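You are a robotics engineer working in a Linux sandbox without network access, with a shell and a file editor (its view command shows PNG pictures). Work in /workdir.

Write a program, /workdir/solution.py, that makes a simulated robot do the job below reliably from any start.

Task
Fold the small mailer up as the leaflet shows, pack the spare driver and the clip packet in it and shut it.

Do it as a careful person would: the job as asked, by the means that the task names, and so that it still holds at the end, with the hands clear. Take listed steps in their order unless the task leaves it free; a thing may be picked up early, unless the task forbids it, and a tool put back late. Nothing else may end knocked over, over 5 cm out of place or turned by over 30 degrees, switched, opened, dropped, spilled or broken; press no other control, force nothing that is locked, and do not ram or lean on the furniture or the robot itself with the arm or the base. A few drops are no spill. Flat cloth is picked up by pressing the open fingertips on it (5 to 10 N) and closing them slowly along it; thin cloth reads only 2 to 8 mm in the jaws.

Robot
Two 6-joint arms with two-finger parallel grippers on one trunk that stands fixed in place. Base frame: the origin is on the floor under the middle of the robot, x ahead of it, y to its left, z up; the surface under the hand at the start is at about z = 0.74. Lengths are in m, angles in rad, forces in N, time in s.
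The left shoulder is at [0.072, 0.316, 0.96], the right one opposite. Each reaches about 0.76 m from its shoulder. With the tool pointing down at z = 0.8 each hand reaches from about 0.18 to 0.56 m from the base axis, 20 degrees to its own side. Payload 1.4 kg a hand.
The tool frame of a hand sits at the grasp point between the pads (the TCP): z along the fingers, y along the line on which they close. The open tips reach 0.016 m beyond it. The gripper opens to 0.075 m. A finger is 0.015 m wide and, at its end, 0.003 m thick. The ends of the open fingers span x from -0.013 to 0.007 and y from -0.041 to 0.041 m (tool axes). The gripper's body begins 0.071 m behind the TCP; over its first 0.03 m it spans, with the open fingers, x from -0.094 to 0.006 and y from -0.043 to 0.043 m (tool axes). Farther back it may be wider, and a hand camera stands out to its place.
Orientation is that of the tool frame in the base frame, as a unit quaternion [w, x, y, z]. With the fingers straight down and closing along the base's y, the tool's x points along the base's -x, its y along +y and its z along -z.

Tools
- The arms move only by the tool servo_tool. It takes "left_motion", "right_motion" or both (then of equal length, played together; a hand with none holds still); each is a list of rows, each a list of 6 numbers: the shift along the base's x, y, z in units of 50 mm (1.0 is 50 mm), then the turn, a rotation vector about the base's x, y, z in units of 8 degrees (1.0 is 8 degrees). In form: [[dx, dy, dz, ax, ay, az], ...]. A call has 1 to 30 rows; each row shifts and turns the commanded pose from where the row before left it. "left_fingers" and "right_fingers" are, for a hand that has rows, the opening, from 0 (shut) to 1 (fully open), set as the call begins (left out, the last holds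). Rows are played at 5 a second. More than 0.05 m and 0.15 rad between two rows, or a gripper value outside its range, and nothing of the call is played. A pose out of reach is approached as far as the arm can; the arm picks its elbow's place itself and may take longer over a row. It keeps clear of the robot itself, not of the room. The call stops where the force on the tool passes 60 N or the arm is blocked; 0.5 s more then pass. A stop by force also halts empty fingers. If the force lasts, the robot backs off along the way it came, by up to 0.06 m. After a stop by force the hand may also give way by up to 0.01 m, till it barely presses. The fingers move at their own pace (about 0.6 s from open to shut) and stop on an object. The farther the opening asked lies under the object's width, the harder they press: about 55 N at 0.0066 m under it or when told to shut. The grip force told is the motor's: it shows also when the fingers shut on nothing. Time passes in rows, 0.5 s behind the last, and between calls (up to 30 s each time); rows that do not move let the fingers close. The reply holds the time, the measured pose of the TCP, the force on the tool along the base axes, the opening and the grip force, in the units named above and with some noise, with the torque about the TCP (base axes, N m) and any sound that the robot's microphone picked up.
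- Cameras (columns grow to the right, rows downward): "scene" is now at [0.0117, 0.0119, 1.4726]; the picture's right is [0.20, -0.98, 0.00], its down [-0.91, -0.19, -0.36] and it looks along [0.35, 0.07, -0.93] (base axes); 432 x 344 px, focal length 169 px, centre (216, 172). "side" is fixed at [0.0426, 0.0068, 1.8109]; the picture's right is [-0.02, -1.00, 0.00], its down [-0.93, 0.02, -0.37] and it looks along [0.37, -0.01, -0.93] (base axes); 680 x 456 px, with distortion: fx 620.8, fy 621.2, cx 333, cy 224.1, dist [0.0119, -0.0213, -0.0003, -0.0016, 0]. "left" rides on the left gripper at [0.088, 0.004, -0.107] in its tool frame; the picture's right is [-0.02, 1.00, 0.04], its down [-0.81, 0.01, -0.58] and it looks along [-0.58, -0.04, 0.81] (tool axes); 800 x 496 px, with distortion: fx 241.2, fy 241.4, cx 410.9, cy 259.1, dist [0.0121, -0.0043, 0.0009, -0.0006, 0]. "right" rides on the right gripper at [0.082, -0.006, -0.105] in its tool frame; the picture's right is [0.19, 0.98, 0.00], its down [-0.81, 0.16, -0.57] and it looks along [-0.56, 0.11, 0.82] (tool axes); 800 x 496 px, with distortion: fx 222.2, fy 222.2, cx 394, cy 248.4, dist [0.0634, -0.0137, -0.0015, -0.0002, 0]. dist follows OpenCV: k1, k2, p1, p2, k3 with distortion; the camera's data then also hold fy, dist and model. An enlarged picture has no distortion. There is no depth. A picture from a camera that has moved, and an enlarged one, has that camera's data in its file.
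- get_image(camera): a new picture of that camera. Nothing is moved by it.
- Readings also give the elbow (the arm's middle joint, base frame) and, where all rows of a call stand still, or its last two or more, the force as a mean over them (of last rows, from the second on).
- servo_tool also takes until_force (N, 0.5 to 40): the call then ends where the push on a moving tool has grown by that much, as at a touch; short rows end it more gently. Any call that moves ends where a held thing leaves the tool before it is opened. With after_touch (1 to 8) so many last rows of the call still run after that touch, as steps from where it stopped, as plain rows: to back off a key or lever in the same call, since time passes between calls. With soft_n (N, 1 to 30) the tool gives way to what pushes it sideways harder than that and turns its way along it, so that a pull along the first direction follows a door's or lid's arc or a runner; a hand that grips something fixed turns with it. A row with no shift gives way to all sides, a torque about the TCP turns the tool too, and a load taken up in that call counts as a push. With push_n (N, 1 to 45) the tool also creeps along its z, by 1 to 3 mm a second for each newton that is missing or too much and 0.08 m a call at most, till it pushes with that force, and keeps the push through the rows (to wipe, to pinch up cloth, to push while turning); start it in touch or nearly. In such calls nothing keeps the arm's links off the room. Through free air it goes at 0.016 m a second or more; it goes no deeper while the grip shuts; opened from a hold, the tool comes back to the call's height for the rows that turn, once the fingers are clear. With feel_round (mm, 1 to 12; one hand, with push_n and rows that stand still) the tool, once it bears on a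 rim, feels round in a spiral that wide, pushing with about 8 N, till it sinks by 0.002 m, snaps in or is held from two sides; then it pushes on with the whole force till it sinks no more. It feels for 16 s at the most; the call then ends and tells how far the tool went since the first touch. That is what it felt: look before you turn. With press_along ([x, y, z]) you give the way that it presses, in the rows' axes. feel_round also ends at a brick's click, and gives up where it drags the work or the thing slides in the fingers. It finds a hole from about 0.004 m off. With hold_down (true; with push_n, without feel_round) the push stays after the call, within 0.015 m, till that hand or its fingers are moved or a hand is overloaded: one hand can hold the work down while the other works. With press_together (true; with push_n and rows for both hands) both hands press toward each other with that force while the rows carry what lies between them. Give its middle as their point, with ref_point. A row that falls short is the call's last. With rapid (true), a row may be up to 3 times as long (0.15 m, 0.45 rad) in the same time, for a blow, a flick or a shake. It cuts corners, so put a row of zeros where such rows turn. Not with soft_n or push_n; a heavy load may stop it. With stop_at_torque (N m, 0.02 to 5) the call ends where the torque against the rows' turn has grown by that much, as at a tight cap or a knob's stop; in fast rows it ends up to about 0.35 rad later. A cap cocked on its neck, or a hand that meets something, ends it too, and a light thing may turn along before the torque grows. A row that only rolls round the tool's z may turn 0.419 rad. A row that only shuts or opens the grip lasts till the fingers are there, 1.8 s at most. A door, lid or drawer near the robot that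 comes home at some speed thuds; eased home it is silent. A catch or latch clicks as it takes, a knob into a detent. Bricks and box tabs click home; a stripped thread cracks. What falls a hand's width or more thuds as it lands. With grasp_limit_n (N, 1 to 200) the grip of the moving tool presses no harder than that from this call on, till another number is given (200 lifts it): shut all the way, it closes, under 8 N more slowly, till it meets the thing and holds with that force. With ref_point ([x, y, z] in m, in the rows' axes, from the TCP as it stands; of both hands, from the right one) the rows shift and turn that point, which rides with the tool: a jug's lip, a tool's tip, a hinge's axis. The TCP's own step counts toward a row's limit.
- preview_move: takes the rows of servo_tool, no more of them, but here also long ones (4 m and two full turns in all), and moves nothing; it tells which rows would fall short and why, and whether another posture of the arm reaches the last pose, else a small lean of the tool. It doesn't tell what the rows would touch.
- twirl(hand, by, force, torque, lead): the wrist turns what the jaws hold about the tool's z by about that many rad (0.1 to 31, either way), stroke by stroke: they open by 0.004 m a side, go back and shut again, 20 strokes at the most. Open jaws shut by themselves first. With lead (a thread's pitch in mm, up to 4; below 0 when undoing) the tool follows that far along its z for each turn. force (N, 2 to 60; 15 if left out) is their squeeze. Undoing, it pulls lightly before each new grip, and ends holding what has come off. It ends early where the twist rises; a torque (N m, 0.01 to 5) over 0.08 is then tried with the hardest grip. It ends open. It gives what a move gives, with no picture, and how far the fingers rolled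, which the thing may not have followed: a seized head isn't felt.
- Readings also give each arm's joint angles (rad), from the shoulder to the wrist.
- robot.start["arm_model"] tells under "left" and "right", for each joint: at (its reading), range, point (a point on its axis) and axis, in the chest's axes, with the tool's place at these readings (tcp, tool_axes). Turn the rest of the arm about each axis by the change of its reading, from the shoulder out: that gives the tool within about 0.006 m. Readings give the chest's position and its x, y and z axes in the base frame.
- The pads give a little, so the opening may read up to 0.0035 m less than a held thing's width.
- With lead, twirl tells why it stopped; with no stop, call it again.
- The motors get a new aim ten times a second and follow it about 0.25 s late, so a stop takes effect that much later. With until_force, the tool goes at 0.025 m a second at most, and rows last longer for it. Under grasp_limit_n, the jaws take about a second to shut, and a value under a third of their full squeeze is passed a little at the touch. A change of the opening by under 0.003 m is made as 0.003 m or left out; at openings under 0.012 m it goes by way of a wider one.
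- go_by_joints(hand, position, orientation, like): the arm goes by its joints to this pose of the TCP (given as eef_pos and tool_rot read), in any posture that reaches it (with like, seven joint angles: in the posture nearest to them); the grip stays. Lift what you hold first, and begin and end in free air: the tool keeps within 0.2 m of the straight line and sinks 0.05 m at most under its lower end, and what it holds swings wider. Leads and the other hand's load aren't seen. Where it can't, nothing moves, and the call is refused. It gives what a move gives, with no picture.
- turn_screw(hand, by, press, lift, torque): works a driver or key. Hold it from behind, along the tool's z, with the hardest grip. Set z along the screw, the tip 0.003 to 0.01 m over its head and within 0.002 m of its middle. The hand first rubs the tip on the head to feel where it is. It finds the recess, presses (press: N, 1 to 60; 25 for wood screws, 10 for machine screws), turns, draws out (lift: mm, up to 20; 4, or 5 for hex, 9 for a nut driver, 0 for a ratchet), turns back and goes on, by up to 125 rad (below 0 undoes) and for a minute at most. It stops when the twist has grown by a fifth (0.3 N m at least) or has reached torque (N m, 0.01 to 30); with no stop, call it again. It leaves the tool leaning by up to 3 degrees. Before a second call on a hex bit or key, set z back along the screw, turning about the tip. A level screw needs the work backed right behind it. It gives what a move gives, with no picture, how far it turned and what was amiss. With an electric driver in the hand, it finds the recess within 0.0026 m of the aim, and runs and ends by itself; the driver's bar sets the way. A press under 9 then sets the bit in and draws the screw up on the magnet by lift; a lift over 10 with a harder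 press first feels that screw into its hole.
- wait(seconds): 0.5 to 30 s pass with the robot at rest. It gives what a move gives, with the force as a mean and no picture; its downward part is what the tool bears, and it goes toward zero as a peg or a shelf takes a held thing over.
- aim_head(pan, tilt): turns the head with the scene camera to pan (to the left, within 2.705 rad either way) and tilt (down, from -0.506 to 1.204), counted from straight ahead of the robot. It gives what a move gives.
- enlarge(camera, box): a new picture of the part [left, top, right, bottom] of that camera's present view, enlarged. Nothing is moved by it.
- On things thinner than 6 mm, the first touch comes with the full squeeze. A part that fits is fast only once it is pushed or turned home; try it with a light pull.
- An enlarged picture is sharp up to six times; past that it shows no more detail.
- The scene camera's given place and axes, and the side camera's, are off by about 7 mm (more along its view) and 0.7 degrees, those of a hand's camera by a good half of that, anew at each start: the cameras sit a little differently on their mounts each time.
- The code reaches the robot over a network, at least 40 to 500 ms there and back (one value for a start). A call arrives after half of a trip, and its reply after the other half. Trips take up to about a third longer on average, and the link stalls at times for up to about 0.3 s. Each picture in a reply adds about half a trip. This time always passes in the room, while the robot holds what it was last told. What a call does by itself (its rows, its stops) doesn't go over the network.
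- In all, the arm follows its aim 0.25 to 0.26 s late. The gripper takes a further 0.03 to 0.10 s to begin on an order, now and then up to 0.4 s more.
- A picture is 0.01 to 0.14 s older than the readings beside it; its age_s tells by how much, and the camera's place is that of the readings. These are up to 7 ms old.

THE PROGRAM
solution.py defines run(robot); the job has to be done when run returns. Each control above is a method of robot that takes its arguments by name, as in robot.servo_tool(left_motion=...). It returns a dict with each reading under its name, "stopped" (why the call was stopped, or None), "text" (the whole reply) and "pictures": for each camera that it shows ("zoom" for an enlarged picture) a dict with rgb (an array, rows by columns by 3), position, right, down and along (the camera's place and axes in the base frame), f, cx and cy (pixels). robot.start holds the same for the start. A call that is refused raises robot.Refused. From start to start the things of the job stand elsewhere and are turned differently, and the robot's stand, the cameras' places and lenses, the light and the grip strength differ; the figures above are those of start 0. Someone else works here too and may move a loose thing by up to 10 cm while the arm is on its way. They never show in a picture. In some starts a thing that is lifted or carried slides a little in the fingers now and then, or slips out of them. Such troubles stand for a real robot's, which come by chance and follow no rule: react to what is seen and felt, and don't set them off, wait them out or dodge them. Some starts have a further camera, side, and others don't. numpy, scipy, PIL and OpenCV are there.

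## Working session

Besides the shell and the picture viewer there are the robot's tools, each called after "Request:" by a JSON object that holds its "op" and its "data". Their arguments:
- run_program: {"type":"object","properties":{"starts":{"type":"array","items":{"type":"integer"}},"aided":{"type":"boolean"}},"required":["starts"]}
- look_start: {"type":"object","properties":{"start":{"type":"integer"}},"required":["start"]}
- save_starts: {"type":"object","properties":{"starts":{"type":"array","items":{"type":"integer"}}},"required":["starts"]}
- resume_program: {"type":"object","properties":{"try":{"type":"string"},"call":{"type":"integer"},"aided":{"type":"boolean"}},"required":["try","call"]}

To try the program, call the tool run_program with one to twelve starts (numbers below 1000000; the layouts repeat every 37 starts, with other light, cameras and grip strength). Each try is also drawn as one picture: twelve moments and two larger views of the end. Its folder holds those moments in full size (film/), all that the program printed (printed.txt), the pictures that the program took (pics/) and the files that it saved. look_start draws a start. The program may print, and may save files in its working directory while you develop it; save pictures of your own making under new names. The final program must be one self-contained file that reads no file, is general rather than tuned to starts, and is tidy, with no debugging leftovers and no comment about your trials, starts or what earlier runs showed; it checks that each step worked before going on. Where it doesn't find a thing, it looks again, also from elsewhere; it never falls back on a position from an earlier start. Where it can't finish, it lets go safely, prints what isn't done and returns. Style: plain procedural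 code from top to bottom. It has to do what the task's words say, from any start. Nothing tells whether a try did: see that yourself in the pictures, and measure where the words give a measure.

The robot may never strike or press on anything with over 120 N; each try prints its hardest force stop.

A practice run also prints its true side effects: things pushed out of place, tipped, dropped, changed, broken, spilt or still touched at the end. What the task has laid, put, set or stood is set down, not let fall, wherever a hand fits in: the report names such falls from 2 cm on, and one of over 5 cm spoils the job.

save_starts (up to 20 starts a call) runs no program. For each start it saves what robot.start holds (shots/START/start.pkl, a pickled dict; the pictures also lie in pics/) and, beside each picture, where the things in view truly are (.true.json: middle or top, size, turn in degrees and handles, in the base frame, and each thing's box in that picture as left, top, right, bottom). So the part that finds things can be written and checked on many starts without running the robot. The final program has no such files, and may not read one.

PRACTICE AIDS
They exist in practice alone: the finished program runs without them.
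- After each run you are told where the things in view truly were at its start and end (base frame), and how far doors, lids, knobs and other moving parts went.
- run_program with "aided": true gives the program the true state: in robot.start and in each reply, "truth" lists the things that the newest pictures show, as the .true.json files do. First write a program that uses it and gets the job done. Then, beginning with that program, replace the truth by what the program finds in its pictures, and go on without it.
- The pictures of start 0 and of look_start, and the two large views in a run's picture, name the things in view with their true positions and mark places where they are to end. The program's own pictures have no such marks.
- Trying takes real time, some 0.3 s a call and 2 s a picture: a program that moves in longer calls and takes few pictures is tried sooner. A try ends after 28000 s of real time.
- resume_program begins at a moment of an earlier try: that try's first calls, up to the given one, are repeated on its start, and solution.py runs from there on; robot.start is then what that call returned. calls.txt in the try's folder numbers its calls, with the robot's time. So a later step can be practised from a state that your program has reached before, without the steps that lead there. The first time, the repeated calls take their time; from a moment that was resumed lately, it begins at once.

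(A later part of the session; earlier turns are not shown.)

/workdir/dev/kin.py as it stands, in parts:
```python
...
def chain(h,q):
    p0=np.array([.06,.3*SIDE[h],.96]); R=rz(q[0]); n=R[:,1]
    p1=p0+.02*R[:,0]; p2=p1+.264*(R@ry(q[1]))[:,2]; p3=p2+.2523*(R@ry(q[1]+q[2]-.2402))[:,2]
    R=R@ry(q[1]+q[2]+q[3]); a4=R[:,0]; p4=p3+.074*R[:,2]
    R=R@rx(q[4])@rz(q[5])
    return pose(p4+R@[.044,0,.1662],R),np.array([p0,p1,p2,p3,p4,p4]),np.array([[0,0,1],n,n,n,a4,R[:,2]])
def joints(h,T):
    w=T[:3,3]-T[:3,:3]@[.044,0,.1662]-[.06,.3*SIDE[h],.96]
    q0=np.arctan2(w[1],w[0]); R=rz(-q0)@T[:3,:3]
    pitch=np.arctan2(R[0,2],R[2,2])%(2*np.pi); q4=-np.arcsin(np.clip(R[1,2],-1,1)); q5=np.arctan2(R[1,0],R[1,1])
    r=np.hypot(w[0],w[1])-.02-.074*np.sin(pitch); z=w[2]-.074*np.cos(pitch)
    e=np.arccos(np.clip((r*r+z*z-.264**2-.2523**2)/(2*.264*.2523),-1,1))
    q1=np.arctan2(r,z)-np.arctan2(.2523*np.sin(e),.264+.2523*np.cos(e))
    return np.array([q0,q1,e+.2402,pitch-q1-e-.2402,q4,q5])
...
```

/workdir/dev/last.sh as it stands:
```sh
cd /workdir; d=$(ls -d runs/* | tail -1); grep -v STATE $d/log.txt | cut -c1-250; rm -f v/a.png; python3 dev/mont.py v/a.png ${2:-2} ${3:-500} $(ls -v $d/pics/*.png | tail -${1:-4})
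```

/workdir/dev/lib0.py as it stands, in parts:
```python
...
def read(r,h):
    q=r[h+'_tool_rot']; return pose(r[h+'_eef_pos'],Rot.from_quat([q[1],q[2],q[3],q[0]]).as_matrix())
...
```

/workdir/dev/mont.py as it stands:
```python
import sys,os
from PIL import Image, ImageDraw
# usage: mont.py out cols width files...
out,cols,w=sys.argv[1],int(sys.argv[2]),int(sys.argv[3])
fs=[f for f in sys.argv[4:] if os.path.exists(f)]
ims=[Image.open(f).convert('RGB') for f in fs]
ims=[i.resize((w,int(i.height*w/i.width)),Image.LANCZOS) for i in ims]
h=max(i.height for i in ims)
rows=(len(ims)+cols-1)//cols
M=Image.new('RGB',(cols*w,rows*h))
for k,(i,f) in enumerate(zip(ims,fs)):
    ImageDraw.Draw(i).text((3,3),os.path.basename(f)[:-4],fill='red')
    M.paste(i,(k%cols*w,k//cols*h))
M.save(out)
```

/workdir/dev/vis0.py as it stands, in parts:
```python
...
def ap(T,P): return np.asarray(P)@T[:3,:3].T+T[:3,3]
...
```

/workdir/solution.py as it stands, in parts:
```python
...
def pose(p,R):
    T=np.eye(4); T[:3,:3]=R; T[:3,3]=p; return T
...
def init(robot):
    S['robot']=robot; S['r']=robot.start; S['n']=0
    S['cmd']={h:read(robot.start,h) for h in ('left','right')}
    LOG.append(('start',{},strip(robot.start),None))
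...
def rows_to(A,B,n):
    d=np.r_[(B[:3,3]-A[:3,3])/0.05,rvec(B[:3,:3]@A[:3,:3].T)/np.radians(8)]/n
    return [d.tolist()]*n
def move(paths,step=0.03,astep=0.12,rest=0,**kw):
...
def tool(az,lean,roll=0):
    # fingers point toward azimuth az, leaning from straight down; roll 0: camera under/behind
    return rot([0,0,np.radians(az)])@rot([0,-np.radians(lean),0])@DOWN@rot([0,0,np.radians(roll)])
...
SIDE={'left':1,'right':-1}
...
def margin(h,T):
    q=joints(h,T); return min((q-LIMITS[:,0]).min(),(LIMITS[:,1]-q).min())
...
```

Request:
{"op": "resume_program", "data": {"try": "011_start16", "call": 34, "aided": true}}

```text
start 16: the program ran to its end; ended at 226 s after 48 calls; force stops 0; side effects: spares is still touched; picture: runs/013_start16/film.png
truly, at the start (base frame, m): small mailer middle [0.461, 0.066, 0.735], turned -69.0 degrees; spare driver middle [0.463, -0.136, 0.742], turned -58.0 degrees; small mailer inside top [0.464, 0.067, 0.736], turned -69.0 degrees; clip packet middle [0.419, 0.393, 0.741], turned 6.0 degrees; small mailer left front ear middle [0.349, 0.139, 0.735], turned to -0.0 degrees (shut 90.0, open 0.0); small mailer left wall top middle [0.408, 0.206, 0.735], turned to -0.0 degrees (shut 90.0, open 0.0); small mailer left inner wall middle [0.397, 0.236, 0.735], turned to -0.0 degrees (shut 90.0, open 0.0); small mailer left outer wall middle [0.419, 0.176, 0.735], turned to -0.0 degrees (shut 90.0, open 0.0); small mailer front wall middle [0.386, 0.038, 0.735], turned to 0.0 degrees (shut 90.0, open 0.0); small mailer left back ear middle [0.497, 0.194, 0.735], turned to 0.0 degrees (shut 90.0, open 0.0); small mailer back wall middle [0.536, 0.095, 0.735], turned to -0.0 degrees (shut 90.0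, open 0.0); small mailer right front ear middle [0.425, -0.062, 0.735], turned to -0.0 degrees (shut 90.0, open 0.0); small mailer left lid wing middle [0.576, 0.214, 0.735], turned to 0.0 degrees (shut 90.0, open 0.0); small mailer right outer wall middle [0.502, -0.044, 0.735], turned to -0.0 degrees (shut 90.0, open 0.0); small mailer lid middle [0.61, 0.122, 0.735], turned to -0.0 degrees (shut 90.0, open 0.0); small mailer right wall top middle [0.514, -0.074, 0.735], turned to -0.0 degrees (shut 90.0, open 0.0)
truly, at the end (base frame, m): small mailer middle [0.461, 0.066, 0.735], turned -69.0 degrees; spare driver middle [0.463, -0.136, 0.742], turned -58.0 degrees; small mailer inside top [0.464, 0.067, 0.736], turned -69.0 degrees; clip packet middle [0.419, 0.393, 0.741], turned 6.0 degrees; small mailer right outer wall middle [0.502, -0.044, 0.735], turned to 0.0 degrees (shut 90.0, open 0.0); small mailer back wall middle [0.536, 0.094, 0.735], turned to 0.0 degrees (shut 90.0, open 0.0); small mailer right back ear middle [0.572, -0.007, 0.735], turned to 0.0 degrees (shut 90.0, open 0.0); small mailer right wall top middle [0.513, -0.074, 0.735], turned to -0.0 degrees (shut 90.0, open 0.0); small mailer front wall middle [0.385, 0.038, 0.735], turned to 0.0 degrees (shut 90.0, open 0.0); small mailer right front ear middle [0.424, -0.063, 0.735], turned to 0.0 degrees (shut 90.0, open 0.0); small mailer left front ear middle [0.349, 0.139, 0.735], turned to -0.0 degrees (shut 90.0, open 0.0); small mailer right inner wall middle [0.524, -0.104, 0.735], turned to -0.0 degrees (shut 90.0, open 0.0); small mailer right lid wing middle [0.645, 0.03, 0.735], turned to 0.0 degrees (shut 90.0, open 0.0); small mailer lid middle [0.61, 0.122, 0.735], turned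 to -0.0 degrees (shut 90.0, open 0.0); small mailer left outer wall middle [0.419, 0.176, 0.735], turned to -0.0 degrees (shut 90.0, open 0.0); small mailer left back ear middle [0.497, 0.194, 0.735], turned to 0.0 degrees (shut 90.0, open 0.0)
truly, parts that move: small mailer left front ear turns from 90 (shut) to 0 (open) degrees: -0 at the start, -0 to -0 on the way, -0 at the end; small mailer left wall top turns from 90 (shut) to 0 (open) degrees: -0 at the start, -0 to -0 on the way, -0 at the end; small mailer left inner wall turns from 90 (shut) to 0 (open) degrees: -0 at the start, -0 to -0 on the way, -0 at the end; small mailer left outer wall turns from 90 (shut) to 0 (open) degrees: -0 at the start, -0 to -0 on the way, -0 at the end; small mailer front wall turns from 90 (shut) to 0 (open) degrees: 0 at the start, 0 to 0 on the way, 0 at the end; small mailer left back ear turns from 90 (shut) to 0 (open) degrees: 0 at the start, 0 to 0 on the way, 0 at the end; small mailer back wall turns from 90 (shut) to 0 (open) degrees: -0 at the start, -0 to -0 on the way, 0 at the end; small mailer right front ear turns from 90 (shut) to 0 (open) degrees: -0 at the start, -0 to -0 on the way, 0 at the end
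```

```bash
cd /workdir && bash dev/last.sh 3 3 500
```

```text
4 r tip [43.7  9.7 -2.5] F [-0.7 -0.9 19.8] [0.461, 0.066, 0.735] -69.0 0 {}
TEXT 5 left hand out of reach, approached as far as the arm can: row 1 (row 1: the arm would meet the robot's body; short by 0.009 m and 0.0 rad)
5 l tip [ -75.1 -135.2   51.6] F [-1.9 -0.8  0.9] [0.461, 0.066, 0.735] -69.0 0 {}
0 [ -75.4 -134.3   55.1] [ 1.1 -0.7 -1.3] {} -69.0 0
5 [ -74.9 -133.9   58.7] [ 0.2 -0.3 -1.6] {} -69.0 0
10 [ -75.1 -133.8   63.2] [ 0.7 -0.1 -1.7] {} -69.0 0
20 [ -75.4 -132.1   72.3] [ 0.2 -0.3 -1.4] {} -69.0 0
30 [ -74.9 -128.7   81.3] [ 1.2 -0.3 -0.8] {} -69.0 0
20 [ -75.8 -131.8   73.6] [-1.1  1.1  0.5] {} -69.0 0
10 [ -74.5 -133.1   65.9] [-0.7  0.2  0.6] {} -69.0 0
0 [ -74.1 -133.2   57.6] [0.3 0.  0.8] {} -69.0 0
-5 [ -73.3 -132.6   53.2] [-0.1 -0.2  0.9] {} -69.0 0
30 [ -75.4 -128.6   80.3] [-0.1  0.1 -1.5] {} -69.0 0
45 [ -74.  -121.3   92.1] [ 1.4 -0.7 -1.4] {} -69.0 0
60 [ -73.9 -112.6  101.2] [ 1.  -0.6 -0.6] {} -69.0 0
45 [ -74.3 -121.8   92.3] [-1.7  0.9  0.3] {} -69.0 0
30 [ -75.9 -129.2   80.9] [-1.3  1.1  0.8] {} -69.0 0
15 [ -74.8 -132.9   70. ] [0.  0.  0.9] {} -69.0 0
0 [ -74.5 -133.8   57. ] [-0.6  0.2  1.1] {} -69.0 0
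60 [ -75.2 -112.2  101.6] [ 0.7 -0.8 -0.8] {} -69.0 0
75 [ -74.6 -100.5  107.9] [ 1.4 -0.9 -0.4] {} -69.0 0
90 [-74.2 -88.1 109.6] [ 0.2 -0.2  0. ] {} -69.0 0
105 [-73.7 -74.7 110.8] [ 0.2 -0.4  0.4] {} -69.0 0
90 [-74.5 -87.6 108.4] [-1.   0.5 -0.2] {} -69.0 0
75 [ -74.7 -100.6  107.1] [-1.3  1.2  0.7] {} -69.0 0
60 [ -74.5 -110.8  101.3] [-1.3  0.7  0.3] {} -69.0 0
45 [ -74.6 -121.3   92.7] [-0.5  0.6  0.6] {} -69.0 0
30 [ -74.9 -128.4   81.8] [-1.6  0.6  0.7] {} -69.0 0
15 [ -74.8 -132.8   69.6] [-1.1  0.1  1.4] {} -69.0 0
105 [-73.8 -75.  110.5] [ 0.8 -0.4  0.4] {} -69.0 0
120 [-75.  -62.1 107.2] [-1.1 -0.3  0.7] {} -69.0 0
135 [-73.7 -51.4 100.3] [ 0.2 -0.6  1.5] {} -69.0 0
120 [-75.  -60.9 103.1] [-0.3  0.6 -0.4] {} -69.0 0
105 [-74.3 -73.7 107.6] [-0.   0.9 -1.7] {} -69.0 0
90 [-75.1 -86.8 107.7] [ 0.7  0.4 -0.6] {} -69.0 0
75 [ -75.7 -100.2  105.9] [-0.8  0.  -0. ] {} -69.0 0
60 [ -73.9 -111.6  101.5] [-1.4  0.6  0.2] {} -69.0 0
45 [ -74.2 -120.5   92.8] [-0.9  0.4  0.6] {} -69.0 0
30 [ -75.6 -127.9   81.8] [-1.1  0.6  0.6] {} -69.0 0
42 l tip [ -75.6 -127.9   81.8] F [-0.7  0.6  0.4] [0.461, 0.066, 0.735] -69.0 0 {}
43 l tip [ -75.6 -127.9   81.8] F [-0.6  0.4  0.3] [0.461, 0.066, 0.735] -69.0 0 {}
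44 l tip [ -75.6 -127.9   81.8] F [-0.6  0.4  0.3] [0.461, 0.066, 0.735] -69.0 0 {}
```

View /workdir/runs/013_start16/film.png

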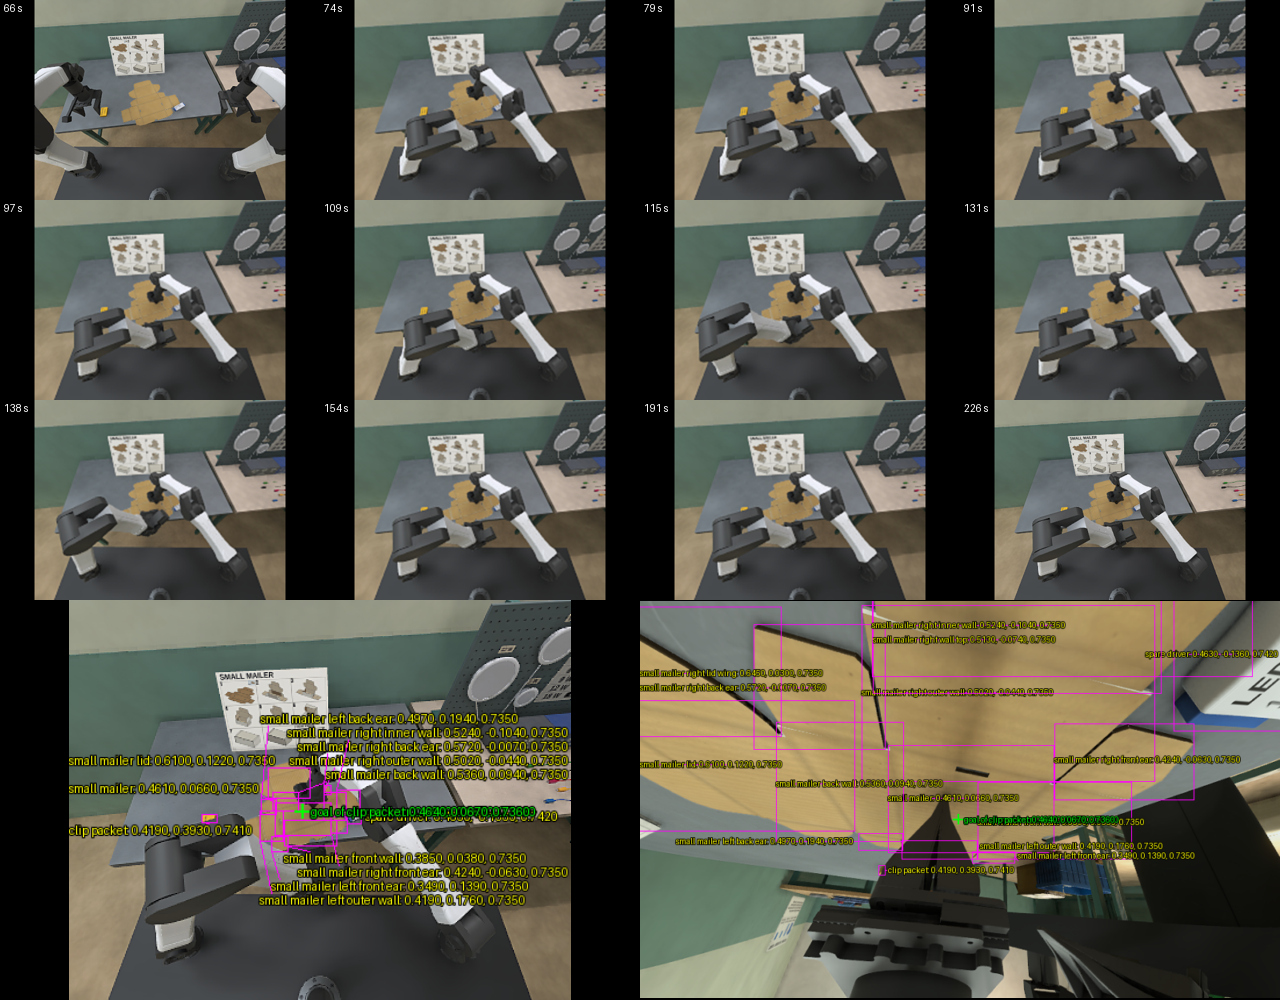

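```bash
cd /workdir && cat > dev/e7.py <<'E'
def run(robot):
    init(robot); rng=np.random.default_rng(0)
    home={h:pose([.36,.3*s,.92],tool(0,0)) for h,s in SIDE.items()}
    move(home)
    out=[]
    def pv(paths):
        rows={}
        for h,P in paths.items():
            P=[home[h]]+P; rows[h+'_motion']=[rows_to(a,b,1)[0] for a,b in zip(P,P[1:])]
        try: t=robot.preview_move(**rows)['text']
        except robot.Refused as e: t='REFUSED '+str(e)
        out.append((paths,t))
    n=0
    while n<250:
        R=tool(rng.uniform(-100,40),rng.uniform(20,88),rng.uniform(-130,130))
        p=np.array([rng.uniform(.42,.5),rng.uniform(-.1,.3),rng.uniform(.73,.84)])
        P=[pose(p-[.009*i,0,0],R) for i in range(30)]
        P=[T for i,T in enumerate(P) if all(margin('left',U)>.02 for U in P[:i+1])]
        if len(P)<10: continue
        pv({'left':P}); n+=1
    n=0
    while n<500:
        c=np.array([rng.uniform(.36,.48),rng.uniform(-.05,.05),.77]); paths={}
        a=rng.uniform(-1.2,1.2); d=np.array([np.sin(a),np.cos(a),0]); off=rng.normal(0,.012,3)
        for h,s in SIDE.items():
            R=tool(-s*rng.uniform(-10,140),rng.uniform(-15,50),rng.uniform(-130,130))
            paths[h]=[pose(c+s*off+s*d*(.11-.0042*i),R) for i in range(30)]
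        if min(margin(h,T) for h in SIDE for T in paths[h][::4])<.03: continue
        pv(paths); n+=1
    pickle.dump(out,open('guard.pkl','wb'))
E
cat dev/{lib0,vis0,kin,e7}.py > solution.py
```

```text
(no output)
```

Request:
{"op": "run_program", "data": {"starts": [16], "aided": true}}

```text
start 16: the program ran to its end; ended at 382 s after 751 calls; force stops 0; side effects: none; picture: runs/014_start16/film.png
truly, at the start (base frame, m): small mailer middle [0.461, 0.066, 0.735], turned -69.0 degrees; spare driver middle [0.463, -0.136, 0.742], turned -58.0 degrees; small mailer inside top [0.464, 0.067, 0.736], turned -69.0 degrees; clip packet middle [0.419, 0.393, 0.741], turned 6.0 degrees; small mailer left front ear middle [0.349, 0.139, 0.735], turned to -0.0 degrees (shut 90.0, open 0.0); small mailer left wall top middle [0.408, 0.206, 0.735], turned to -0.0 degrees (shut 90.0, open 0.0); small mailer left inner wall middle [0.397, 0.236, 0.735], turned to -0.0 degrees (shut 90.0, open 0.0); small mailer left outer wall middle [0.419, 0.176, 0.735], turned to -0.0 degrees (shut 90.0, open 0.0); small mailer front wall middle [0.386, 0.038, 0.735], turned to 0.0 degrees (shut 90.0, open 0.0); small mailer left back ear middle [0.497, 0.194, 0.735], turned to 0.0 degrees (shut 90.0, open 0.0); small mailer back wall middle [0.536, 0.095, 0.735], turned to -0.0 degrees (shut 90.0, open 0.0); small mailer right front ear middle [0.425, -0.062, 0.735], turned to -0.0 degrees (shut 90.0, open 0.0); small mailer left lid wing middle [0.576, 0.214, 0.735], turned to 0.0 degrees (shut 90.0, open 0.0); small mailer right outer wall middle [0.502, -0.044, 0.735], turned to -0.0 degrees (shut 90.0, open 0.0); small mailer lid middle [0.61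, 0.122, 0.735], turned to -0.0 degrees (shut 90.0, open 0.0); small mailer right wall top middle [0.514, -0.074, 0.735], turned to -0.0 degrees (shut 90.0, open 0.0)
truly, at the end (base frame, m): small mailer middle [0.461, 0.066, 0.735], turned -69.0 degrees; spare driver middle [0.463, -0.136, 0.742], turned -58.0 degrees; small mailer inside top [0.464, 0.067, 0.736], turned -69.0 degrees; clip packet middle [0.419, 0.393, 0.741], turned 6.0 degrees; small mailer left inner wall middle [0.397, 0.236, 0.735], turned to -0.0 degrees (shut 90.0, open 0.0); small mailer left wall top middle [0.408, 0.206, 0.735], turned to -0.0 degrees (shut 90.0, open 0.0); small mailer left outer wall middle [0.419, 0.176, 0.735], turned to -0.0 degrees (shut 90.0, open 0.0); small mailer left front ear middle [0.349, 0.139, 0.735], turned to -0.0 degrees (shut 90.0, open 0.0); small mailer left back ear middle [0.497, 0.194, 0.735], turned to 0.0 degrees (shut 90.0, open 0.0); small mailer left lid wing middle [0.576, 0.214, 0.735], turned to 0.0 degrees (shut 90.0, open 0.0); small mailer right front ear middle [0.425, -0.062, 0.735], turned to -0.0 degrees (shut 90.0, open 0.0); small mailer right inner wall middle [0.525, -0.104, 0.735], turned to -0.0 degrees (shut 90.0, open 0.0); small mailer front wall middle [0.386, 0.038, 0.735], turned to 0.0 degrees (shut 90.0, open 0.0); small mailer back wall middle [0.536, 0.095, 0.735], turned to -0.0 degrees (shut 90.0, open 0.0); small mailer right wall top middle [0.514, -0.074, 0.735], turned to -0.0 degrees (shut 90.0, open 0.0); small mailer right outer wall middle [0.502, -0.044, 0.735], turned to -0.0 degrees (shut 90.0, open 0.0)
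truly, parts that move: small mailer left front ear turns from 90 (shut) to 0 (open) degrees: -0 at the start, -0 to -0 on the way, -0 at the end; small mailer left wall top turns from 90 (shut) to 0 (open) degrees: -0 at the start, -0 to -0 on the way, -0 at the end; small mailer left inner wall turns from 90 (shut) to 0 (open) degrees: -0 at the start, -0 to -0 on the way, -0 at the end; small mailer left outer wall turns from 90 (shut) to 0 (open) degrees: -0 at the start, -0 to -0 on the way, -0 at the end; small mailer front wall turns from 90 (shut) to 0 (open) degrees: 0 at the start, 0 to 0 on the way, 0 at the end; small mailer left back ear turns from 90 (shut) to 0 (open) degrees: 0 at the start, 0 to 0 on the way, 0 at the end; small mailer back wall turns from 90 (shut) to 0 (open) degrees: -0 at the start, -0 to -0 on the way, -0 at the end; small mailer right front ear turns from 90 (shut) to 0 (open) degrees: -0 at the start, -0 to -0 on the way, -0 at the end
```

```bash
cd /workdir && python3 - <<'E'
import pickle,glob
o=pickle.load(open(sorted(glob.glob('runs/*/guard.pkl'))[-1],'rb'))
for p,t in o[:6]+o[250:256]: print(repr(t[:500]),'\n')
E
```

```text
'every row is in reach' 

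"left hand would fall short: row 25, 26, 27, 28, 29, 30 (row 25: the arm would meet the robot's body; short by 0.009 m and 0.0 rad; no clear posture reaches the last pose from here)" 

'every row is in reach' 

'every row is in reach' 

"left hand would fall short: row 21, 22, 23, 24, 25, 26, 27, 28, 29, 30 (row 21: the arm would meet the robot's body; short by 0.01 m and 0.0 rad; no clear posture reaches the last pose from here; it does with the tool turned by [-0.035, 0.489, -0.175] rad about the base axes)" 

"left hand would fall short: row 25, 26, 27, 28, 29, 30 (row 25: the arm would meet the robot's body; short by 0.003 m and 0.0 rad; no clear posture reaches the last pose from here; it does with the tool turned by [-0.367, 0.279, -0.262] rad about the base axes)" 

'every row is in reach' 

'left hand would fall short: row 4 (row 4: the arm would meet the other arm; short by 0.003 m and 0.0 rad; another posture of the arm reaches the last pose)' 

'left hand would fall short: row 17 (row 17: the arm would meet the other arm; short by 0.004 m and 0.0 rad; another posture of the arm reaches the last pose)' 

'left hand would fall short: row 11 (row 11: the arm would meet the other arm; short by 0.004 m and 0.0 rad; another posture of the arm reaches the last pose)' 

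'every row is in reach' 

'every row is in reach' 
```

```bash
cd /workdir && cat > dev/g1.py <<'E'
exec(open('dev/lib0.py').read());exec(open('dev/vis0.py').read());exec(open('dev/kin.py').read())
import glob,re
o=pickle.load(open('runs/014_start16/guard.pkl','rb'))
def first(t):
    m=re.findall(r'\(row (\d+): ([^;]*); short by ([\d.]+) m',t)
    if not m: return None
    return min((int(a),b,float(c)) for a,b,c in m)
from collections import Counter
print(Counter((len(p),(first(t) or (0,t[:20]))[1]) for p,t in o))
if __name__=='__main__':
  for p,t in o[:250]:
    f=first(t)
    if f and 'body' in f[1] and f[0]>1:
        T=p['left'][f[0]-1].copy(); T[0,3]+=min(f[2],.009); q=joints('left',T); _,P,A=chain('left',q)
        print(f[0],f[2],'p3',P[3].round(3),'p4',P[4].round(3),'cam',ap(T,[.088,0,-.107]).round(3),q.round(2))
E
python3 dev/g1.py | head -50
```

```text
Counter({(2, 'every row is in reac'): 373, (1, "the arm would meet the robot's body"): 198, (2, 'the arm would meet the other arm'): 114, (1, 'every row is in reac'): 51, (2, "the arm would meet the robot's body"): 13, (1, 'the arm would meet the other arm'): 1})
25 0.009 p3 [0.187 0.205 1.024] p4 [0.2   0.195 0.952] cam [0.124 0.289 0.872] [-0.64 -0.06  2.78  0.2  -0.32  0.09]
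21 0.01 p3 [0.22  0.071 1.006] p4 [0.245 0.035 0.947] cam [ 0.184 -0.011  0.824] [-0.96  0.4   2.31 -0.2  -0.44 -1.02]
25 0.003 p3 [0.229 0.066 0.965] p4 [0.25  0.035 0.901] cam [0.178 0.083 0.785] [-0.95  0.57  2.29 -0.24 -0.01 -0.25]
27 0.011 p3 [0.172 0.153 0.998] p4 [0.196 0.12  0.936] cam [ 0.156 -0.016  0.907] [-0.92  0.17  2.72 -0.33 -0.09 -2.  ]
19 0.007 p3 [0.229 0.009 1.008] p4 [0.227 0.013 0.934] cam [0.173 0.123 0.857] [-1.04  0.55  2.05  0.61 -0.89 -0.48]
24 0.007 p3 [0.138 0.082 0.919] p4 [0.161 0.018 0.891] cam [0.255 0.078 0.799] [-1.23  0.67  2.52 -1.23 -0.46  0.77]
5 0.006 p3 [0.208 0.209 0.869] p4 [0.255 0.18  0.82 ] cam [0.318 0.311 0.825] [-0.55  0.95  2.68 -1.33 -0.52  1.53]
22 0.009 p3 [0.202 0.195 0.964] p4 [0.221 0.181 0.894] cam [0.163 0.18  0.761] [-0.63  0.35  2.77 -0.3  -0.73 -0.87]
22 0.006 p3 [ 0.197 -0.035  0.995] p4 [ 0.195 -0.029  0.921] cam [0.157 0.103 0.875] [-1.18  0.65  1.92  0.66 -0.49 -0.11]
21 0.009 p3 [ 0.185 -0.063  1.023] p4 [ 0.193 -0.086  0.953] cam [ 0.326 -0.033  0.933] [-1.24  0.65  1.79  0.37 -0.31  1.47]
10 0.008 p3 [0.157 0.165 0.915] p4 [0.193 0.115 0.873] cam [0.31  0.195 0.903] [-0.95  0.67  2.78 -1.29 -0.53  1.77]
26 0.01 p3 [0.233 0.111 0.93 ] p4 [0.267 0.074 0.875] cam [ 0.171 -0.034  0.873] [-0.83  0.65  2.42 -0.68  0.34 -1.64]
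19 0.009 p3 [0.185 0.199 0.899] p4 [0.215 0.174 0.836] cam [0.233 0.318 0.83 ] [-0.68  0.78  2.78 -0.98 -0.76  1.03]
25 0.008 p3 [0.143 0.103 1.026] p4 [0.154 0.076 0.958] cam [0.148 0.185 0.863] [-1.17  0.13  2.57  0.04 -0.62  0.01]
16 0.012 p3 [0.189 0.183 0.896] p4 [0.213 0.161 0.83 ] cam [0.232 0.166 0.687] [-0.74  0.79  2.73 -0.82 -1.24 -1.16]
21 0.008 p3 [0.155 0.174 0.922] p4 [0.188 0.13  0.873] cam [0.18  0.178 0.736] [-0.92  0.63  2.82 -1.15 -0.05  0.15]
26 0.007 p3 [0.156 0.025 0.977] p4 [0.157 0.023 0.903] cam [0.212 0.155 0.921] [-1.24  0.53  2.27  0.32 -0.85  0.63]
27 0.008 p3 [ 0.158 -0.106  0.984] p4 [ 0.152 -0.084  0.913] cam [0.138 0.057 0.885] [-1.33  0.84  1.62  0.99 -0.87 -0.32]
15 0.008 p3 [0.254 0.143 1.01 ] p4 [0.278 0.123 0.943] cam [0.184 0.092 0.839] [-0.68  0.3   2.44 -0.04 -0.14 -0.79]
14 0.006 p3 [0.184 0.194 0.956] p4 [0.22  0.164 0.899] cam [0.183 0.212 0.768] [-0.7   0.39  2.82 -0.76 -0.58 -0.18]
25 0.008 p3 [ 0.172 -0.079  1.063] p4 [ 0.168 -0.066  0.99 ] cam [ 0.099 -0.101  0.868] [-1.28  0.6   1.68  1.04 -0.56 -1.84]
14 0.008 p3 [0.169 0.017 0.961] p4 [ 0.185 -0.024  0.901] cam [0.187 0.04  0.771] [-1.2   0.61  2.22 -0.32 -1.   -0.35]
25 0.005 p3 [0.201 0.152 0.957] p4 [0.231 0.121 0.897] cam [0.336 0.154 0.804] [-0.81  0.44  2.65 -0.58  0.38  1.46]
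15 0.003 p3 [ 0.196 -0.089  0.927] p4 [ 0.199 -0.098  0.853] cam [ 0.188 -0.115  0.71 ] [-1.24  0.97  1.65  0.4  -1.04 -1.53]
17 0.008 p3 [0.161 0.11  0.966] p4 [0.176 0.082 0.9  ] cam [0.3   0.156 0.89 ] [-1.08  0.41  2.61 -0.32 -0.38  1.49]
19 0.012 p3 [0.202 0.113 0.881] p4 [0.245 0.057 0.856] cam [0.327 0.068 0.738] [-0.92  0.86  2.46 -1.41  0.24  0.74]
15 0.005 p3 [0.171 0.357 0.902] p4 [0.208 0.376 0.841] cam [0.233 0.234 0.851] [ 0.47  0.83  2.91 -1.2   0.66 -1.34]
29 0.008 p3 [0.168 0.001 1.074] p4 [ 0.171 -0.008  1.001] cam [ 0.089 -0.058  0.893] [-1.22  0.33  2.05  0.64 -0.44 -1.61]
21 0.011 p3 [ 0.238 -0.01   0.884] p4 [0.22  0.022 0.82 ] cam [0.182 0.152 0.767] [-1.05  0.98  1.91  0.77 -1.31 -0.85]
20 0.007 p3 [0.153 0.163 0.995] p4 [0.175 0.131 0.932] cam [0.231 0.243 0.861] [-0.98  0.13  2.79 -0.34 -0.29  0.82]
16 0.007 p3 [0.174 0.097 0.918] p4 [0.199 0.053 0.864] cam [0.223 0.167 0.778] [-1.06  0.68  2.52 -0.79 -0.82  0.38]
16 0.007 p3 [0.211 0.146 0.864] p4 [0.256 0.1   0.828] cam [0.389 0.103 0.771] [-0.79  0.94  2.51 -1.37  0.41  1.53]
22 0.009 p3 [0.17  0.09  0.963] p4 [0.191 0.05  0.905] cam [0.185 0.128 0.783] [-1.09  0.47  2.52 -0.52 -0.49  0.03]
19 0.004 p3 [0.129 0.208 0.99 ] p4 [0.167 0.158 0.951] cam [0.19  0.218 0.821] [-0.93 -0.    3.   -0.87 -0.45  0.24]
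24 0.011 p3 [0.123 0.034 0.991] p4 [ 0.133 -0.007  0.93 ] cam [0.21  0.108 0.89 ] [-1.34  0.43  2.35 -0.24 -0.8   0.7 ]
30 0.008 p3 [0.221 0.18  1.007] p4 [0.237 0.168 0.936] cam [0.182 0.256 0.836] [-0.64  0.17  2.64  0.06  0.25  0.42]
28 0.005 p3 [0.204 0.069 1.04 ] p4 [0.225 0.036 0.977] cam [0.172 0.099 0.859] [-1.01  0.27  2.31  0.01  0.2  -0.  ]
19 0.008 p3 [0.218 0.178 0.967] p4 [0.242 0.159 0.9  ] cam [0.185 0.142 0.768] [-0.66  0.38  2.67 -0.33 -0.61 -0.86]
21 0.011 p3 [ 0.18  -0.002  0.923] p4 [ 0.196 -0.044  0.864] cam [0.197 0.029 0.739] [-1.19  0.79  2.11 -0.4  -0.86 -0.21]
24 0.009 p3 [0.212 0.257 0.974] p4 [0.225 0.253 0.901] cam [0.233 0.348 0.792] [-0.28  0.25  2.84 -0.13  0.4   1.29]
17 0.011 p3 [0.219 0.149 0.918] p4 [0.261 0.109 0.873] cam [0.184 0.006 0.807] [-0.76  0.66  2.57 -1.01  0.06 -1.24]
22 0.007 p3 [0.183 0.145 1.015] p4 [0.19  0.136 0.942] cam [0.195 0.063 0.817] [-0.9   0.13  2.65  0.2  -0.83 -1.86]
21 0.004 p3 [0.229 0.248 0.872] p4 [0.276 0.234 0.816] cam [0.182 0.135 0.866] [-0.3   0.93  2.67 -1.17  0.99 -1.47]
22 0.008 p3 [0.216 0.283 0.964] p4 [0.234 0.281 0.892] cam [0.301 0.318 0.769] [-0.11  0.32  2.85 -0.28  0.83  1.8 ]
21 0.008 p3 [0.183 0.147 0.914] p4 [0.227 0.094 0.887] cam [0.321 0.085 0.778] [-0.89  0.67  2.66 -1.39  0.47  0.94]
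25 0.004 p3 [0.151 0.244 1.036] p4 [0.178 0.228 0.97 ] cam [0.127 0.323 0.875] [-0.55 -0.4   2.93  0.16 -0.31  0.29]
20 0.009 p3 [0.199 0.084 0.921] p4 [0.228 0.038 0.871] cam [ 0.191 -0.084  0.803] [-1.    0.69  2.42 -0.79 -0.41 -1.62]
18 0.003 p3 [0.174 0.172 0.915] p4 [0.199 0.144 0.851] cam [0.226 0.284 0.828] [-0.84  0.67  2.76 -0.82 -0.75  0.85]
18 0.008 p3 [0.258 0.359 1.   ] p4 [0.281 0.366 0.93 ] cam [0.185 0.313 0.835] [ 0.29  0.23  2.62 -0.03  0.56  0.08]Traceback (most recent call last):
  File "/workdir/dev/g1.py", line 15, in <module>
    print(f[0],f[2],'p3',P[3].round(3),'p4',P[4].round(3),'cam',ap(T,[.088,0,-.107]).round(3),q.round(2))
    ~~~~~^^^^^^^^^^^^^^^^^^^^^^^^^^^^^^^^^^^^^^^^^^^^^^^^^^^^^^^^^^^^^^^^^^^^^^^^^^^^^^^^^^^^^^^^^^^^^^^^
BrokenPipeError: [Errno 32] Broken pipe
```

```bash
cd /workdir && cat >> dev/kin.py <<'E'
def balls(h,T,gap=.075):
    q=joints(h,T); _,P,A=chain(h,q); g=gap/2
    L=[(0,s*(g+.001),.010,.006) for s in (-1,1)]+[(-.006,s*(g+.003),-.008,.011) for s in (-1,1)]+[(x,s*(g+.007),-.03,.012) for s in (-1,1) for x in (-.005,-.028)]+[(x,s*(g+.01),-.055,.016) for s in (-1,1) for x in (-.01,-.035,-.06)]
    L+=[(x,y,-.085,.016) for x in (-.01,-.044,-.078) for y in (-.035,0,.035)]+[(-.044,0,z,.032) for z in (-.11,-.135,-.166)]+[(.02,0,-.11,.016),(.05,0,-.115,.016),(.092,0,-.115,.03)]
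    L=np.array(L)
    return np.r_[ap(T,L[:,:3]),[P[3],(P[3]+P[4])/2]+[P[3]+(P[2]-P[3])*t for t in (.2,.4,.6,.8,1)]],np.r_[L[:,3],.04,.035,[.035]*4,.045]
def body_gap(h,T,gap=.075):
    C,r=balls(h,T,gap)
    return (np.hypot(np.maximum(C[:,0]-.15,0),np.maximum(C[:,2]-.85,0))-r).min()
def arm_gap(Tl,Tr,gl=.075,gr=.075):
    (A,a),(B,b)=balls('left',Tl,gl),balls('right',Tr,gr)
    return (np.linalg.norm(A[:,None]-B,axis=2)-a[:,None]-b).min()
E
cat > dev/g2.py <<'E'
__name__='x';exec(open('dev/g1.py').read())
b=[];fr=[]
for p,t in o[:250]:
    f=first(t)
    if f and 'body' in f[1] and f[0]>1:
        T=p['left'][f[0]-1].copy(); T[0,3]+=min(f[2],.009); C,r=balls('left',T); d=np.hypot(np.maximum(C[:,0]-.15,0),np.maximum(C[:,2]-.85,0))-r; b.append((round(d.min()*1000),d.argmin()))
    elif not f: fr.append(body_gap('left',p['left'][-1]))
print(sorted(b)); print(np.sort(fr)[:10])
b=[];fr=[]
for p,t in o[250:]:
    f=first(t)
    if f and 'other' in f[1] and f[0]>1:
        Tl,Tr=p['left'][f[0]-1],p['right'][f[0]-1]
        (A,a),(B,c)=balls('left',Tl),balls('right',Tr); D=(np.linalg.norm(A[:,None]-B,axis=2)-a[:,None]-c)
        b.append((round(D.min()*1000),*np.unravel_index(D.argmin(),D.shape)))
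    elif not f: fr.append(min(arm_gap(p['left'][i],p['right'][i]) for i in (15,22,29)))
print(np.array(sorted(b)).tolist()); print((np.sort(fr)[:60]*1000).round())
E
python3 dev/g2.py | sed 's/np.int64//g'
```

```text
Counter({(2, 'every row is in reac'): 373, (1, "the arm would meet the robot's body"): 198, (2, 'the arm would meet the other arm'): 114, (1, 'every row is in reac'): 51, (2, "the arm would meet the robot's body"): 13, (1, 'the arm would meet the other arm'): 1})
[(-30, (28)), (-30, (28)), (-30, (28)), (-26, (28)), (-24, (28)), (-16, (28)), (-16, (28)), (-14, (28)), (-13, (28)), (-12, (28)), (-12, (28)), (-11, (28)), (-10, (28)), (-10, (28)), (-10, (28)), (-9, (28)), (-9, (28)), (-9, (28)), (-9, (28)), (-9, (28)), (-9, (28)), (-8, (28)), (-7, (28)), (-7, (28)), (-7, (28)), (-7, (28)), (-7, (28)), (-7, (28)), (-7, (28)), (-7, (28)), (-7, (28)), (-6, (28)), (-6, (28)), (-6, (28)), (-6, (28)), (-6, (28)), (-6, (28)), (-5, (28)), (-5, (28)), (-5, (28)), (-5, (28)), (-5, (28)), (-5, (28)), (-5, (28)), (-4, (28)), (-4, (28)), (-4, (28)), (-4, (28)), (-4, (28)), (-4, (28)), (-4, (28)), (-4, (28)), (-4, (28)), (-4, (28)), (-4, (28)), (-4, (28)), (-4, (28)), (-4, (28)), (-3, (28)), (-3, (28)), (-3, (28)), (-3, (28)), (-3, (28)), (-3, (28)), (-2, (28)), (-2, (28)), (-2, (28)), (-2, (28)), (-2, (28)), (-2, (28)), (-2, (28)), (-2, (28)), (-2, (28)), (-2, (28)), (-2, (28)), (-2, (28)), (-1, (28)), (-1, (28)), (-1, (28)), (0, (28)), (0, (28)), (0, (28)), (0, (28)), (0, (28)), (0, (28)), (1, (28)), (1, (28)), (1, (28)), (1, (28)), (2, (28)), (2, (28)), (2, (28)), (2, (28)), (2, (28)), (3, (28)), (3, (28)), (3, (28)), (3, (28)), (3, (28)), (4, (20)), (4, (28)), (4, (28)), (4, (28)), (4, (28)), (4, (28)), (5, (28)), (5, (28)), (5, (28)), (6, (20)), (6, (28)), (6, (28)), (6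, (28)), (6, (28)), (6, (30)), (7, (28)), (7, (28)), (7, (28)), (8, (27)), (8, (28)), (8, (28)), (8, (28)), (9, (14)), (9, (28)), (9, (28)), (10, (20)), (10, (25)), (10, (25)), (10, (28)), (10, (30)), (11, (20)), (11, (24)), (11, (28)), (11, (28)), (12, (24)), (12, (25)), (12, (25)), (12, (25)), (12, (28)), (12, (28)), (13, (28)), (14, (24)), (14, (25)), (14, (28)), (14, (30)), (15, (8)), (15, (8)), (15, (10)), (15, (20)), (16, (8)), (16, (8)), (16, (8)), (16, (10)), (16, (16)), (16, (30)), (17, (5)), (17, (8)), (17, (14)), (17, (30)), (18, (8)), (18, (8)), (18, (20)), (18, (25)), (18, (28)), (18, (30)), (19, (8)), (19, (16)), (19, (25)), (19, (28)), (20, (8)), (20, (10)), (20, (20)), (20, (29)), (20, (29)), (21, (10)), (21, (10)), (21, (11)), (21, (11)), (21, (20)), (21, (29)), (21, (29)), (21, (29)), (21, (29)), (21, (29)), (21, (29)), (22, (10)), (22, (29)), (22, (29)), (23, (10)), (23, (29)), (24, (20)), (25, (20)), (26, (20)), (27, (20)), (28, (20)), (29, (10)), (29, (10)), (34, (28)), (35, (10))]
[-0.008  -0.0074 -0.0071 -0.0047 -0.0006  0.0019  0.0023  0.0058  0.0084  0.0111]
[[-53, 28, 23], [-44, 23, 28], [-41, 28, 23], [-35, 28, 13], [-34, 27, 23], [-33, 16, 28], [-33, 28, 22], [-31, 27, 28], [-31, 28, 14], [-31, 28, 24], [-29, 8, 23], [-29, 12, 20], [-28, 22, 14], [-27, 8, 8], [-27, 23, 10], [-27, 23, 20], [-27, 28, 11], [-26, 10, 8], [-26, 17, 13], [-26, 20, 15], [-25, 10, 13], [-25, 17, 22], [-25, 21, 11], [-25, 27, 28], [-25, 28, 22], [-24, 5, 18], [-24, 10, 22], [-23, 5, 26], [-23, 10, 23], [-23, 12, 11], [-23, 18, 13], [-23, 28, 24], [-22, 10, 8], [-22, 12, 23], [-21, 6, 11], [-21, 9, 22], [-21, 22, 10], [-20, 8, 11], [-20, 12, 22], [-20, 13, 11], [-20, 13, 23], [-20, 20, 21], [-19, 17, 11], [-19, 20, 22], [-19, 21, 10], [-18, 14, 21], [-18, 16, 16], [-18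, 24, 28], [-17, 2, 11], [-17, 8, 20], [-17, 9, 19], [-17, 10, 10], [-17, 20, 12], [-16, 20, 27], [-15, 8, 13], [-14, 17, 10], [-14, 21, 20], [-13, 10, 10], [-12, 14, 21], [-11, 10, 22], [-11, 25, 28], [-10, 17, 20], [-10, 28, 28], [-6, 10, 22], [-5, 10, 10], [-5, 10, 11], [-5, 20, 13], [-4, 28, 28], [-3, 8, 9], [-2, 8, 22], [-2, 10, 11], [-1, 10, 10], [0, 9, 20], [1, 8, 7], [1, 20, 20], [5, 10, 28], [5, 14, 28], [8, 20, 16], [9, 13, 19], [9, 20, 20], [14, 10, 25], [15, 11, 13], [18, 13, 12], [19, 21, 22], [23, 13, 13], [23, 21, 20], [26, 22, 11], [28, 8, 13], [29, 13, 20], [33, 13, 8], [40, 25, 21], [45, 25, 20], [46, 22, 21]]
[-67. -66. -65. -65. -64. -63. -62. -61. -61. -61. -60. -60. -59. -59. -59. -58. -58. -57. -57. -56. -56. -56. -56. -56. -56. -55. -55. -55. -55. -55. -55. -54. -54. -54. -54. -54. -53. -53. -53.
 -53. -53. -53. -53. -52. -52. -52. -52. -52. -52. -51. -51. -51. -51. -51. -51. -51. -50. -50. -50. -50.]
```

```bash
cd /workdir && sed -i 's/(.092,0,-.115,.03)/(.085,0,-.115,.018)/' dev/kin.py && cat > dev/g2.py <<'E'
__name__='x';exec(open('dev/g1.py').read())
home={h:pose([.36,.3*s,.92],tool(0,0)) for h,s in SIDE.items()}
b=[];fr=[]
for p,t in o[250:]:
  for h in SIDE:
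    l=[x for x in re.split('(?=left hand|right hand)',t) if x.startswith(h)]
    f=first(l[0]) if l else None
    g=lambda i:(p['left'][i],home['right']) if h=='left' else (home['left'],p['right'][i])
    if f and 'other' in f[1] and f[0]>1:
        Tl,Tr=g(f[0]-1)
        (A,a),(B,c)=balls('left',Tl),balls('right',Tr); D=(np.linalg.norm(A[:,None]-B,axis=2)-a[:,None]-c)
        b.append((round(D.min()*1000),*np.unravel_index(D.argmin(),D.shape)))
    elif not f: fr.append(min(arm_gap(*g(i)) for i in (0,8,15,22,29)))
print(np.array(sorted(b)).tolist()); print((np.sort(fr)[:60]*1000).round())
E
python3 dev/g2.py | sed 's/np.int64//g'
```

```text
Counter({(2, 'every row is in reac'): 373, (1, "the arm would meet the robot's body"): 198, (2, 'the arm would meet the other arm'): 114, (1, 'every row is in reac'): 51, (2, "the arm would meet the robot's body"): 13, (1, 'the arm would meet the other arm'): 1})
[[112, 29, 11], [131, 9, 29], [133, 30, 11], [153, 28, 7], [158, 28, 3], [159, 10, 25], [165, 22, 3], [167, 28, 3], [169, 4, 28], [173, 8, 29], [174, 20, 13], [178, 22, 7], [179, 29, 11], [182, 28, 1], [185, 2, 22], [185, 8, 29], [185, 10, 20], [186, 28, 3], [186, 29, 13], [187, 5, 20], [189, 28, 7], [191, 20, 7], [195, 29, 13], [197, 29, 11], [198, 5, 25], [202, 13, 7], [203, 28, 3], [207, 8, 3], [209, 8, 7], [211, 2, 22], [211, 29, 12], [215, 28, 7], [216, 10, 29], [217, 2, 22], [219, 8, 7], [220, 20, 13], [220, 22, 3], [221, 29, 11], [221, 29, 13], [222, 5, 20], [222, 22, 13], [224, 0, 28], [225, 20, 13], [226, 8, 29], [226, 10, 3], [227, 20, 3], [228, 10, 29], [231, 4, 28], [231, 20, 7], [232, 10, 7], [233, 22, 13], [235, 4, 21], [236, 29, 13], [237, 10, 7], [237, 21, 13], [238, 2, 28], [240, 20, 7], [240, 29, 12], [241, 20, 3], [241, 20, 13], [242, 10, 3], [243, 10,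 22], [244, 22, 13], [246, 14, 13], [246, 22, 3], [246, 22, 3], [246, 22, 13], [246, 29, 13], [248, 8, 7], [249, 10, 20], [249, 28, 3], [252, 0, 10], [253, 10, 22], [254, 10, 3], [255, 10, 22], [256, 20, 7], [257, 20, 6], [258, 5, 20], [259, 10, 29], [260, 30, 11], [263, 5, 20], [263, 29, 11], [266, 28, 3], [269, 10, 3], [269, 10, 3], [271, 10, 20], [274, 2, 13], [279, 10, 13], [280, 5, 11], [286, 8, 3], [287, 2, 13], [290, 28, 3], [292, 29, 13], [300, 8, 13], [311, 22, 13], [330, 8, 3]]
[ 85.  91.  95.  95.  98.  98. 100. 101. 102. 104. 104. 106. 107. 108. 109. 109. 109. 110. 110. 111. 111. 112. 113. 115. 117. 118. 118. 119. 120. 120. 120. 120. 121. 121. 121. 122. 123. 123. 123.
 123. 123. 124. 125. 125. 125. 125. 125. 125. 126. 126. 126. 126. 127. 127. 127. 127. 128. 128. 128. 128.]
```

```bash
cd /workdir && cat > dev/g2.py <<'E'
__name__='x';exec(open('dev/g1.py').read())
G={'tip':range(0,4),'fing':range(4,14),'rail':range(14,23),'mot':range(23,26),'cam':range(26,29),'wr':range(29,31),'fore':range(31,36)}
def gd(Tl,Tr):
    (A,a),(B,c)=balls('left',Tl),balls('right',Tr); D=(np.linalg.norm(A[:,None]-B,axis=2)-a[:,None]-c); D=np.minimum(D,D.T)
    return np.array([[D[np.ix_(G[i],G[j])].min() for i in G] for j in G])*1000
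fr=[];bd=[]
for p,t in o[250:]:
    f=first(t)
    n=30 if not f else f[0]-1
    if n>0: fr.append(np.min([gd(p['left'][i],p['right'][i]) for i in range(n-1,-1,-5)],0))
    if f and 'other' in f[1] and n>0: bd.append(gd(p['left'][n],p['right'][n]))
print(list(G)); print(np.min(fr,0).round()); print(np.percentile(fr,3,axis=0).round()); print(np.median(bd,0).round()); print(np.std(bd,0).round())
E
python3 dev/g2.py | sed 's/np.int64//g'; grep -h "other arm" runs/*/log.txt | head
```

```text
Counter({(2, 'every row is in reac'): 373, (1, "the arm would meet the robot's body"): 198, (2, 'the arm would meet the other arm'): 114, (1, 'every row is in reac'): 51, (2, "the arm would meet the robot's body"): 13, (1, 'the arm would meet the other arm'): 1})
['tip', 'fing', 'rail', 'mot', 'cam', 'wr', 'fore']
[[-17. -25. -21. -14. -12.  59. 128.]
 [-25. -29. -30. -41. -31.   1.  58.]
 [-21. -30. -31. -46. -30. -25.  30.]
 [-14. -41. -46. -64. -45. -64. -25.]
 [-12. -31. -30. -45. -32. -40.  27.]
 [ 59.   1. -25. -64. -40. -68. -70.]
 [128.  58.  30. -25.  27. -70. -61.]]
[[-12. -18.  -8.   4.  11.  86. 146.]
 [-18. -26. -27. -34. -22.  26.  87.]
 [ -8. -27. -28. -40. -26.   2.  62.]
 [  4. -34. -40. -52. -38. -47.   2.]
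 [ 11. -22. -26. -38. -23.   1.  59.]
 [ 86.  26.   2. -47.   1. -58. -54.]
 [146.  87.  62.   2.  59. -54. -44.]]
[[ 45.  25.  48.  70.  88. 148. 215.]
 [ 25.   2.  -3.  22.  43.  91. 152.]
 [ 48.  -3.   0.  16.  40.  65. 128.]
 [ 70.  22.  16.  46.  64.  66. 106.]
 [ 88.  43.  40.  64. 124. 112. 162.]
 [148.  91.  65.  66. 112.  70.  89.]
 [215. 152. 128. 106. 162.  89. 123.]]
[[43. 31. 26. 30. 41. 25. 24.]
 [31. 23. 21. 28. 35. 24. 25.]
 [26. 21. 21. 22. 36. 21. 23.]
 [30. 28. 22. 19. 44. 14. 25.]
 [41. 35. 36. 44. 62. 40. 37.]
 [25. 24. 21. 14. 40. 21. 34.]
 [24. 25. 23. 25. 37. 34. 31.]]
```

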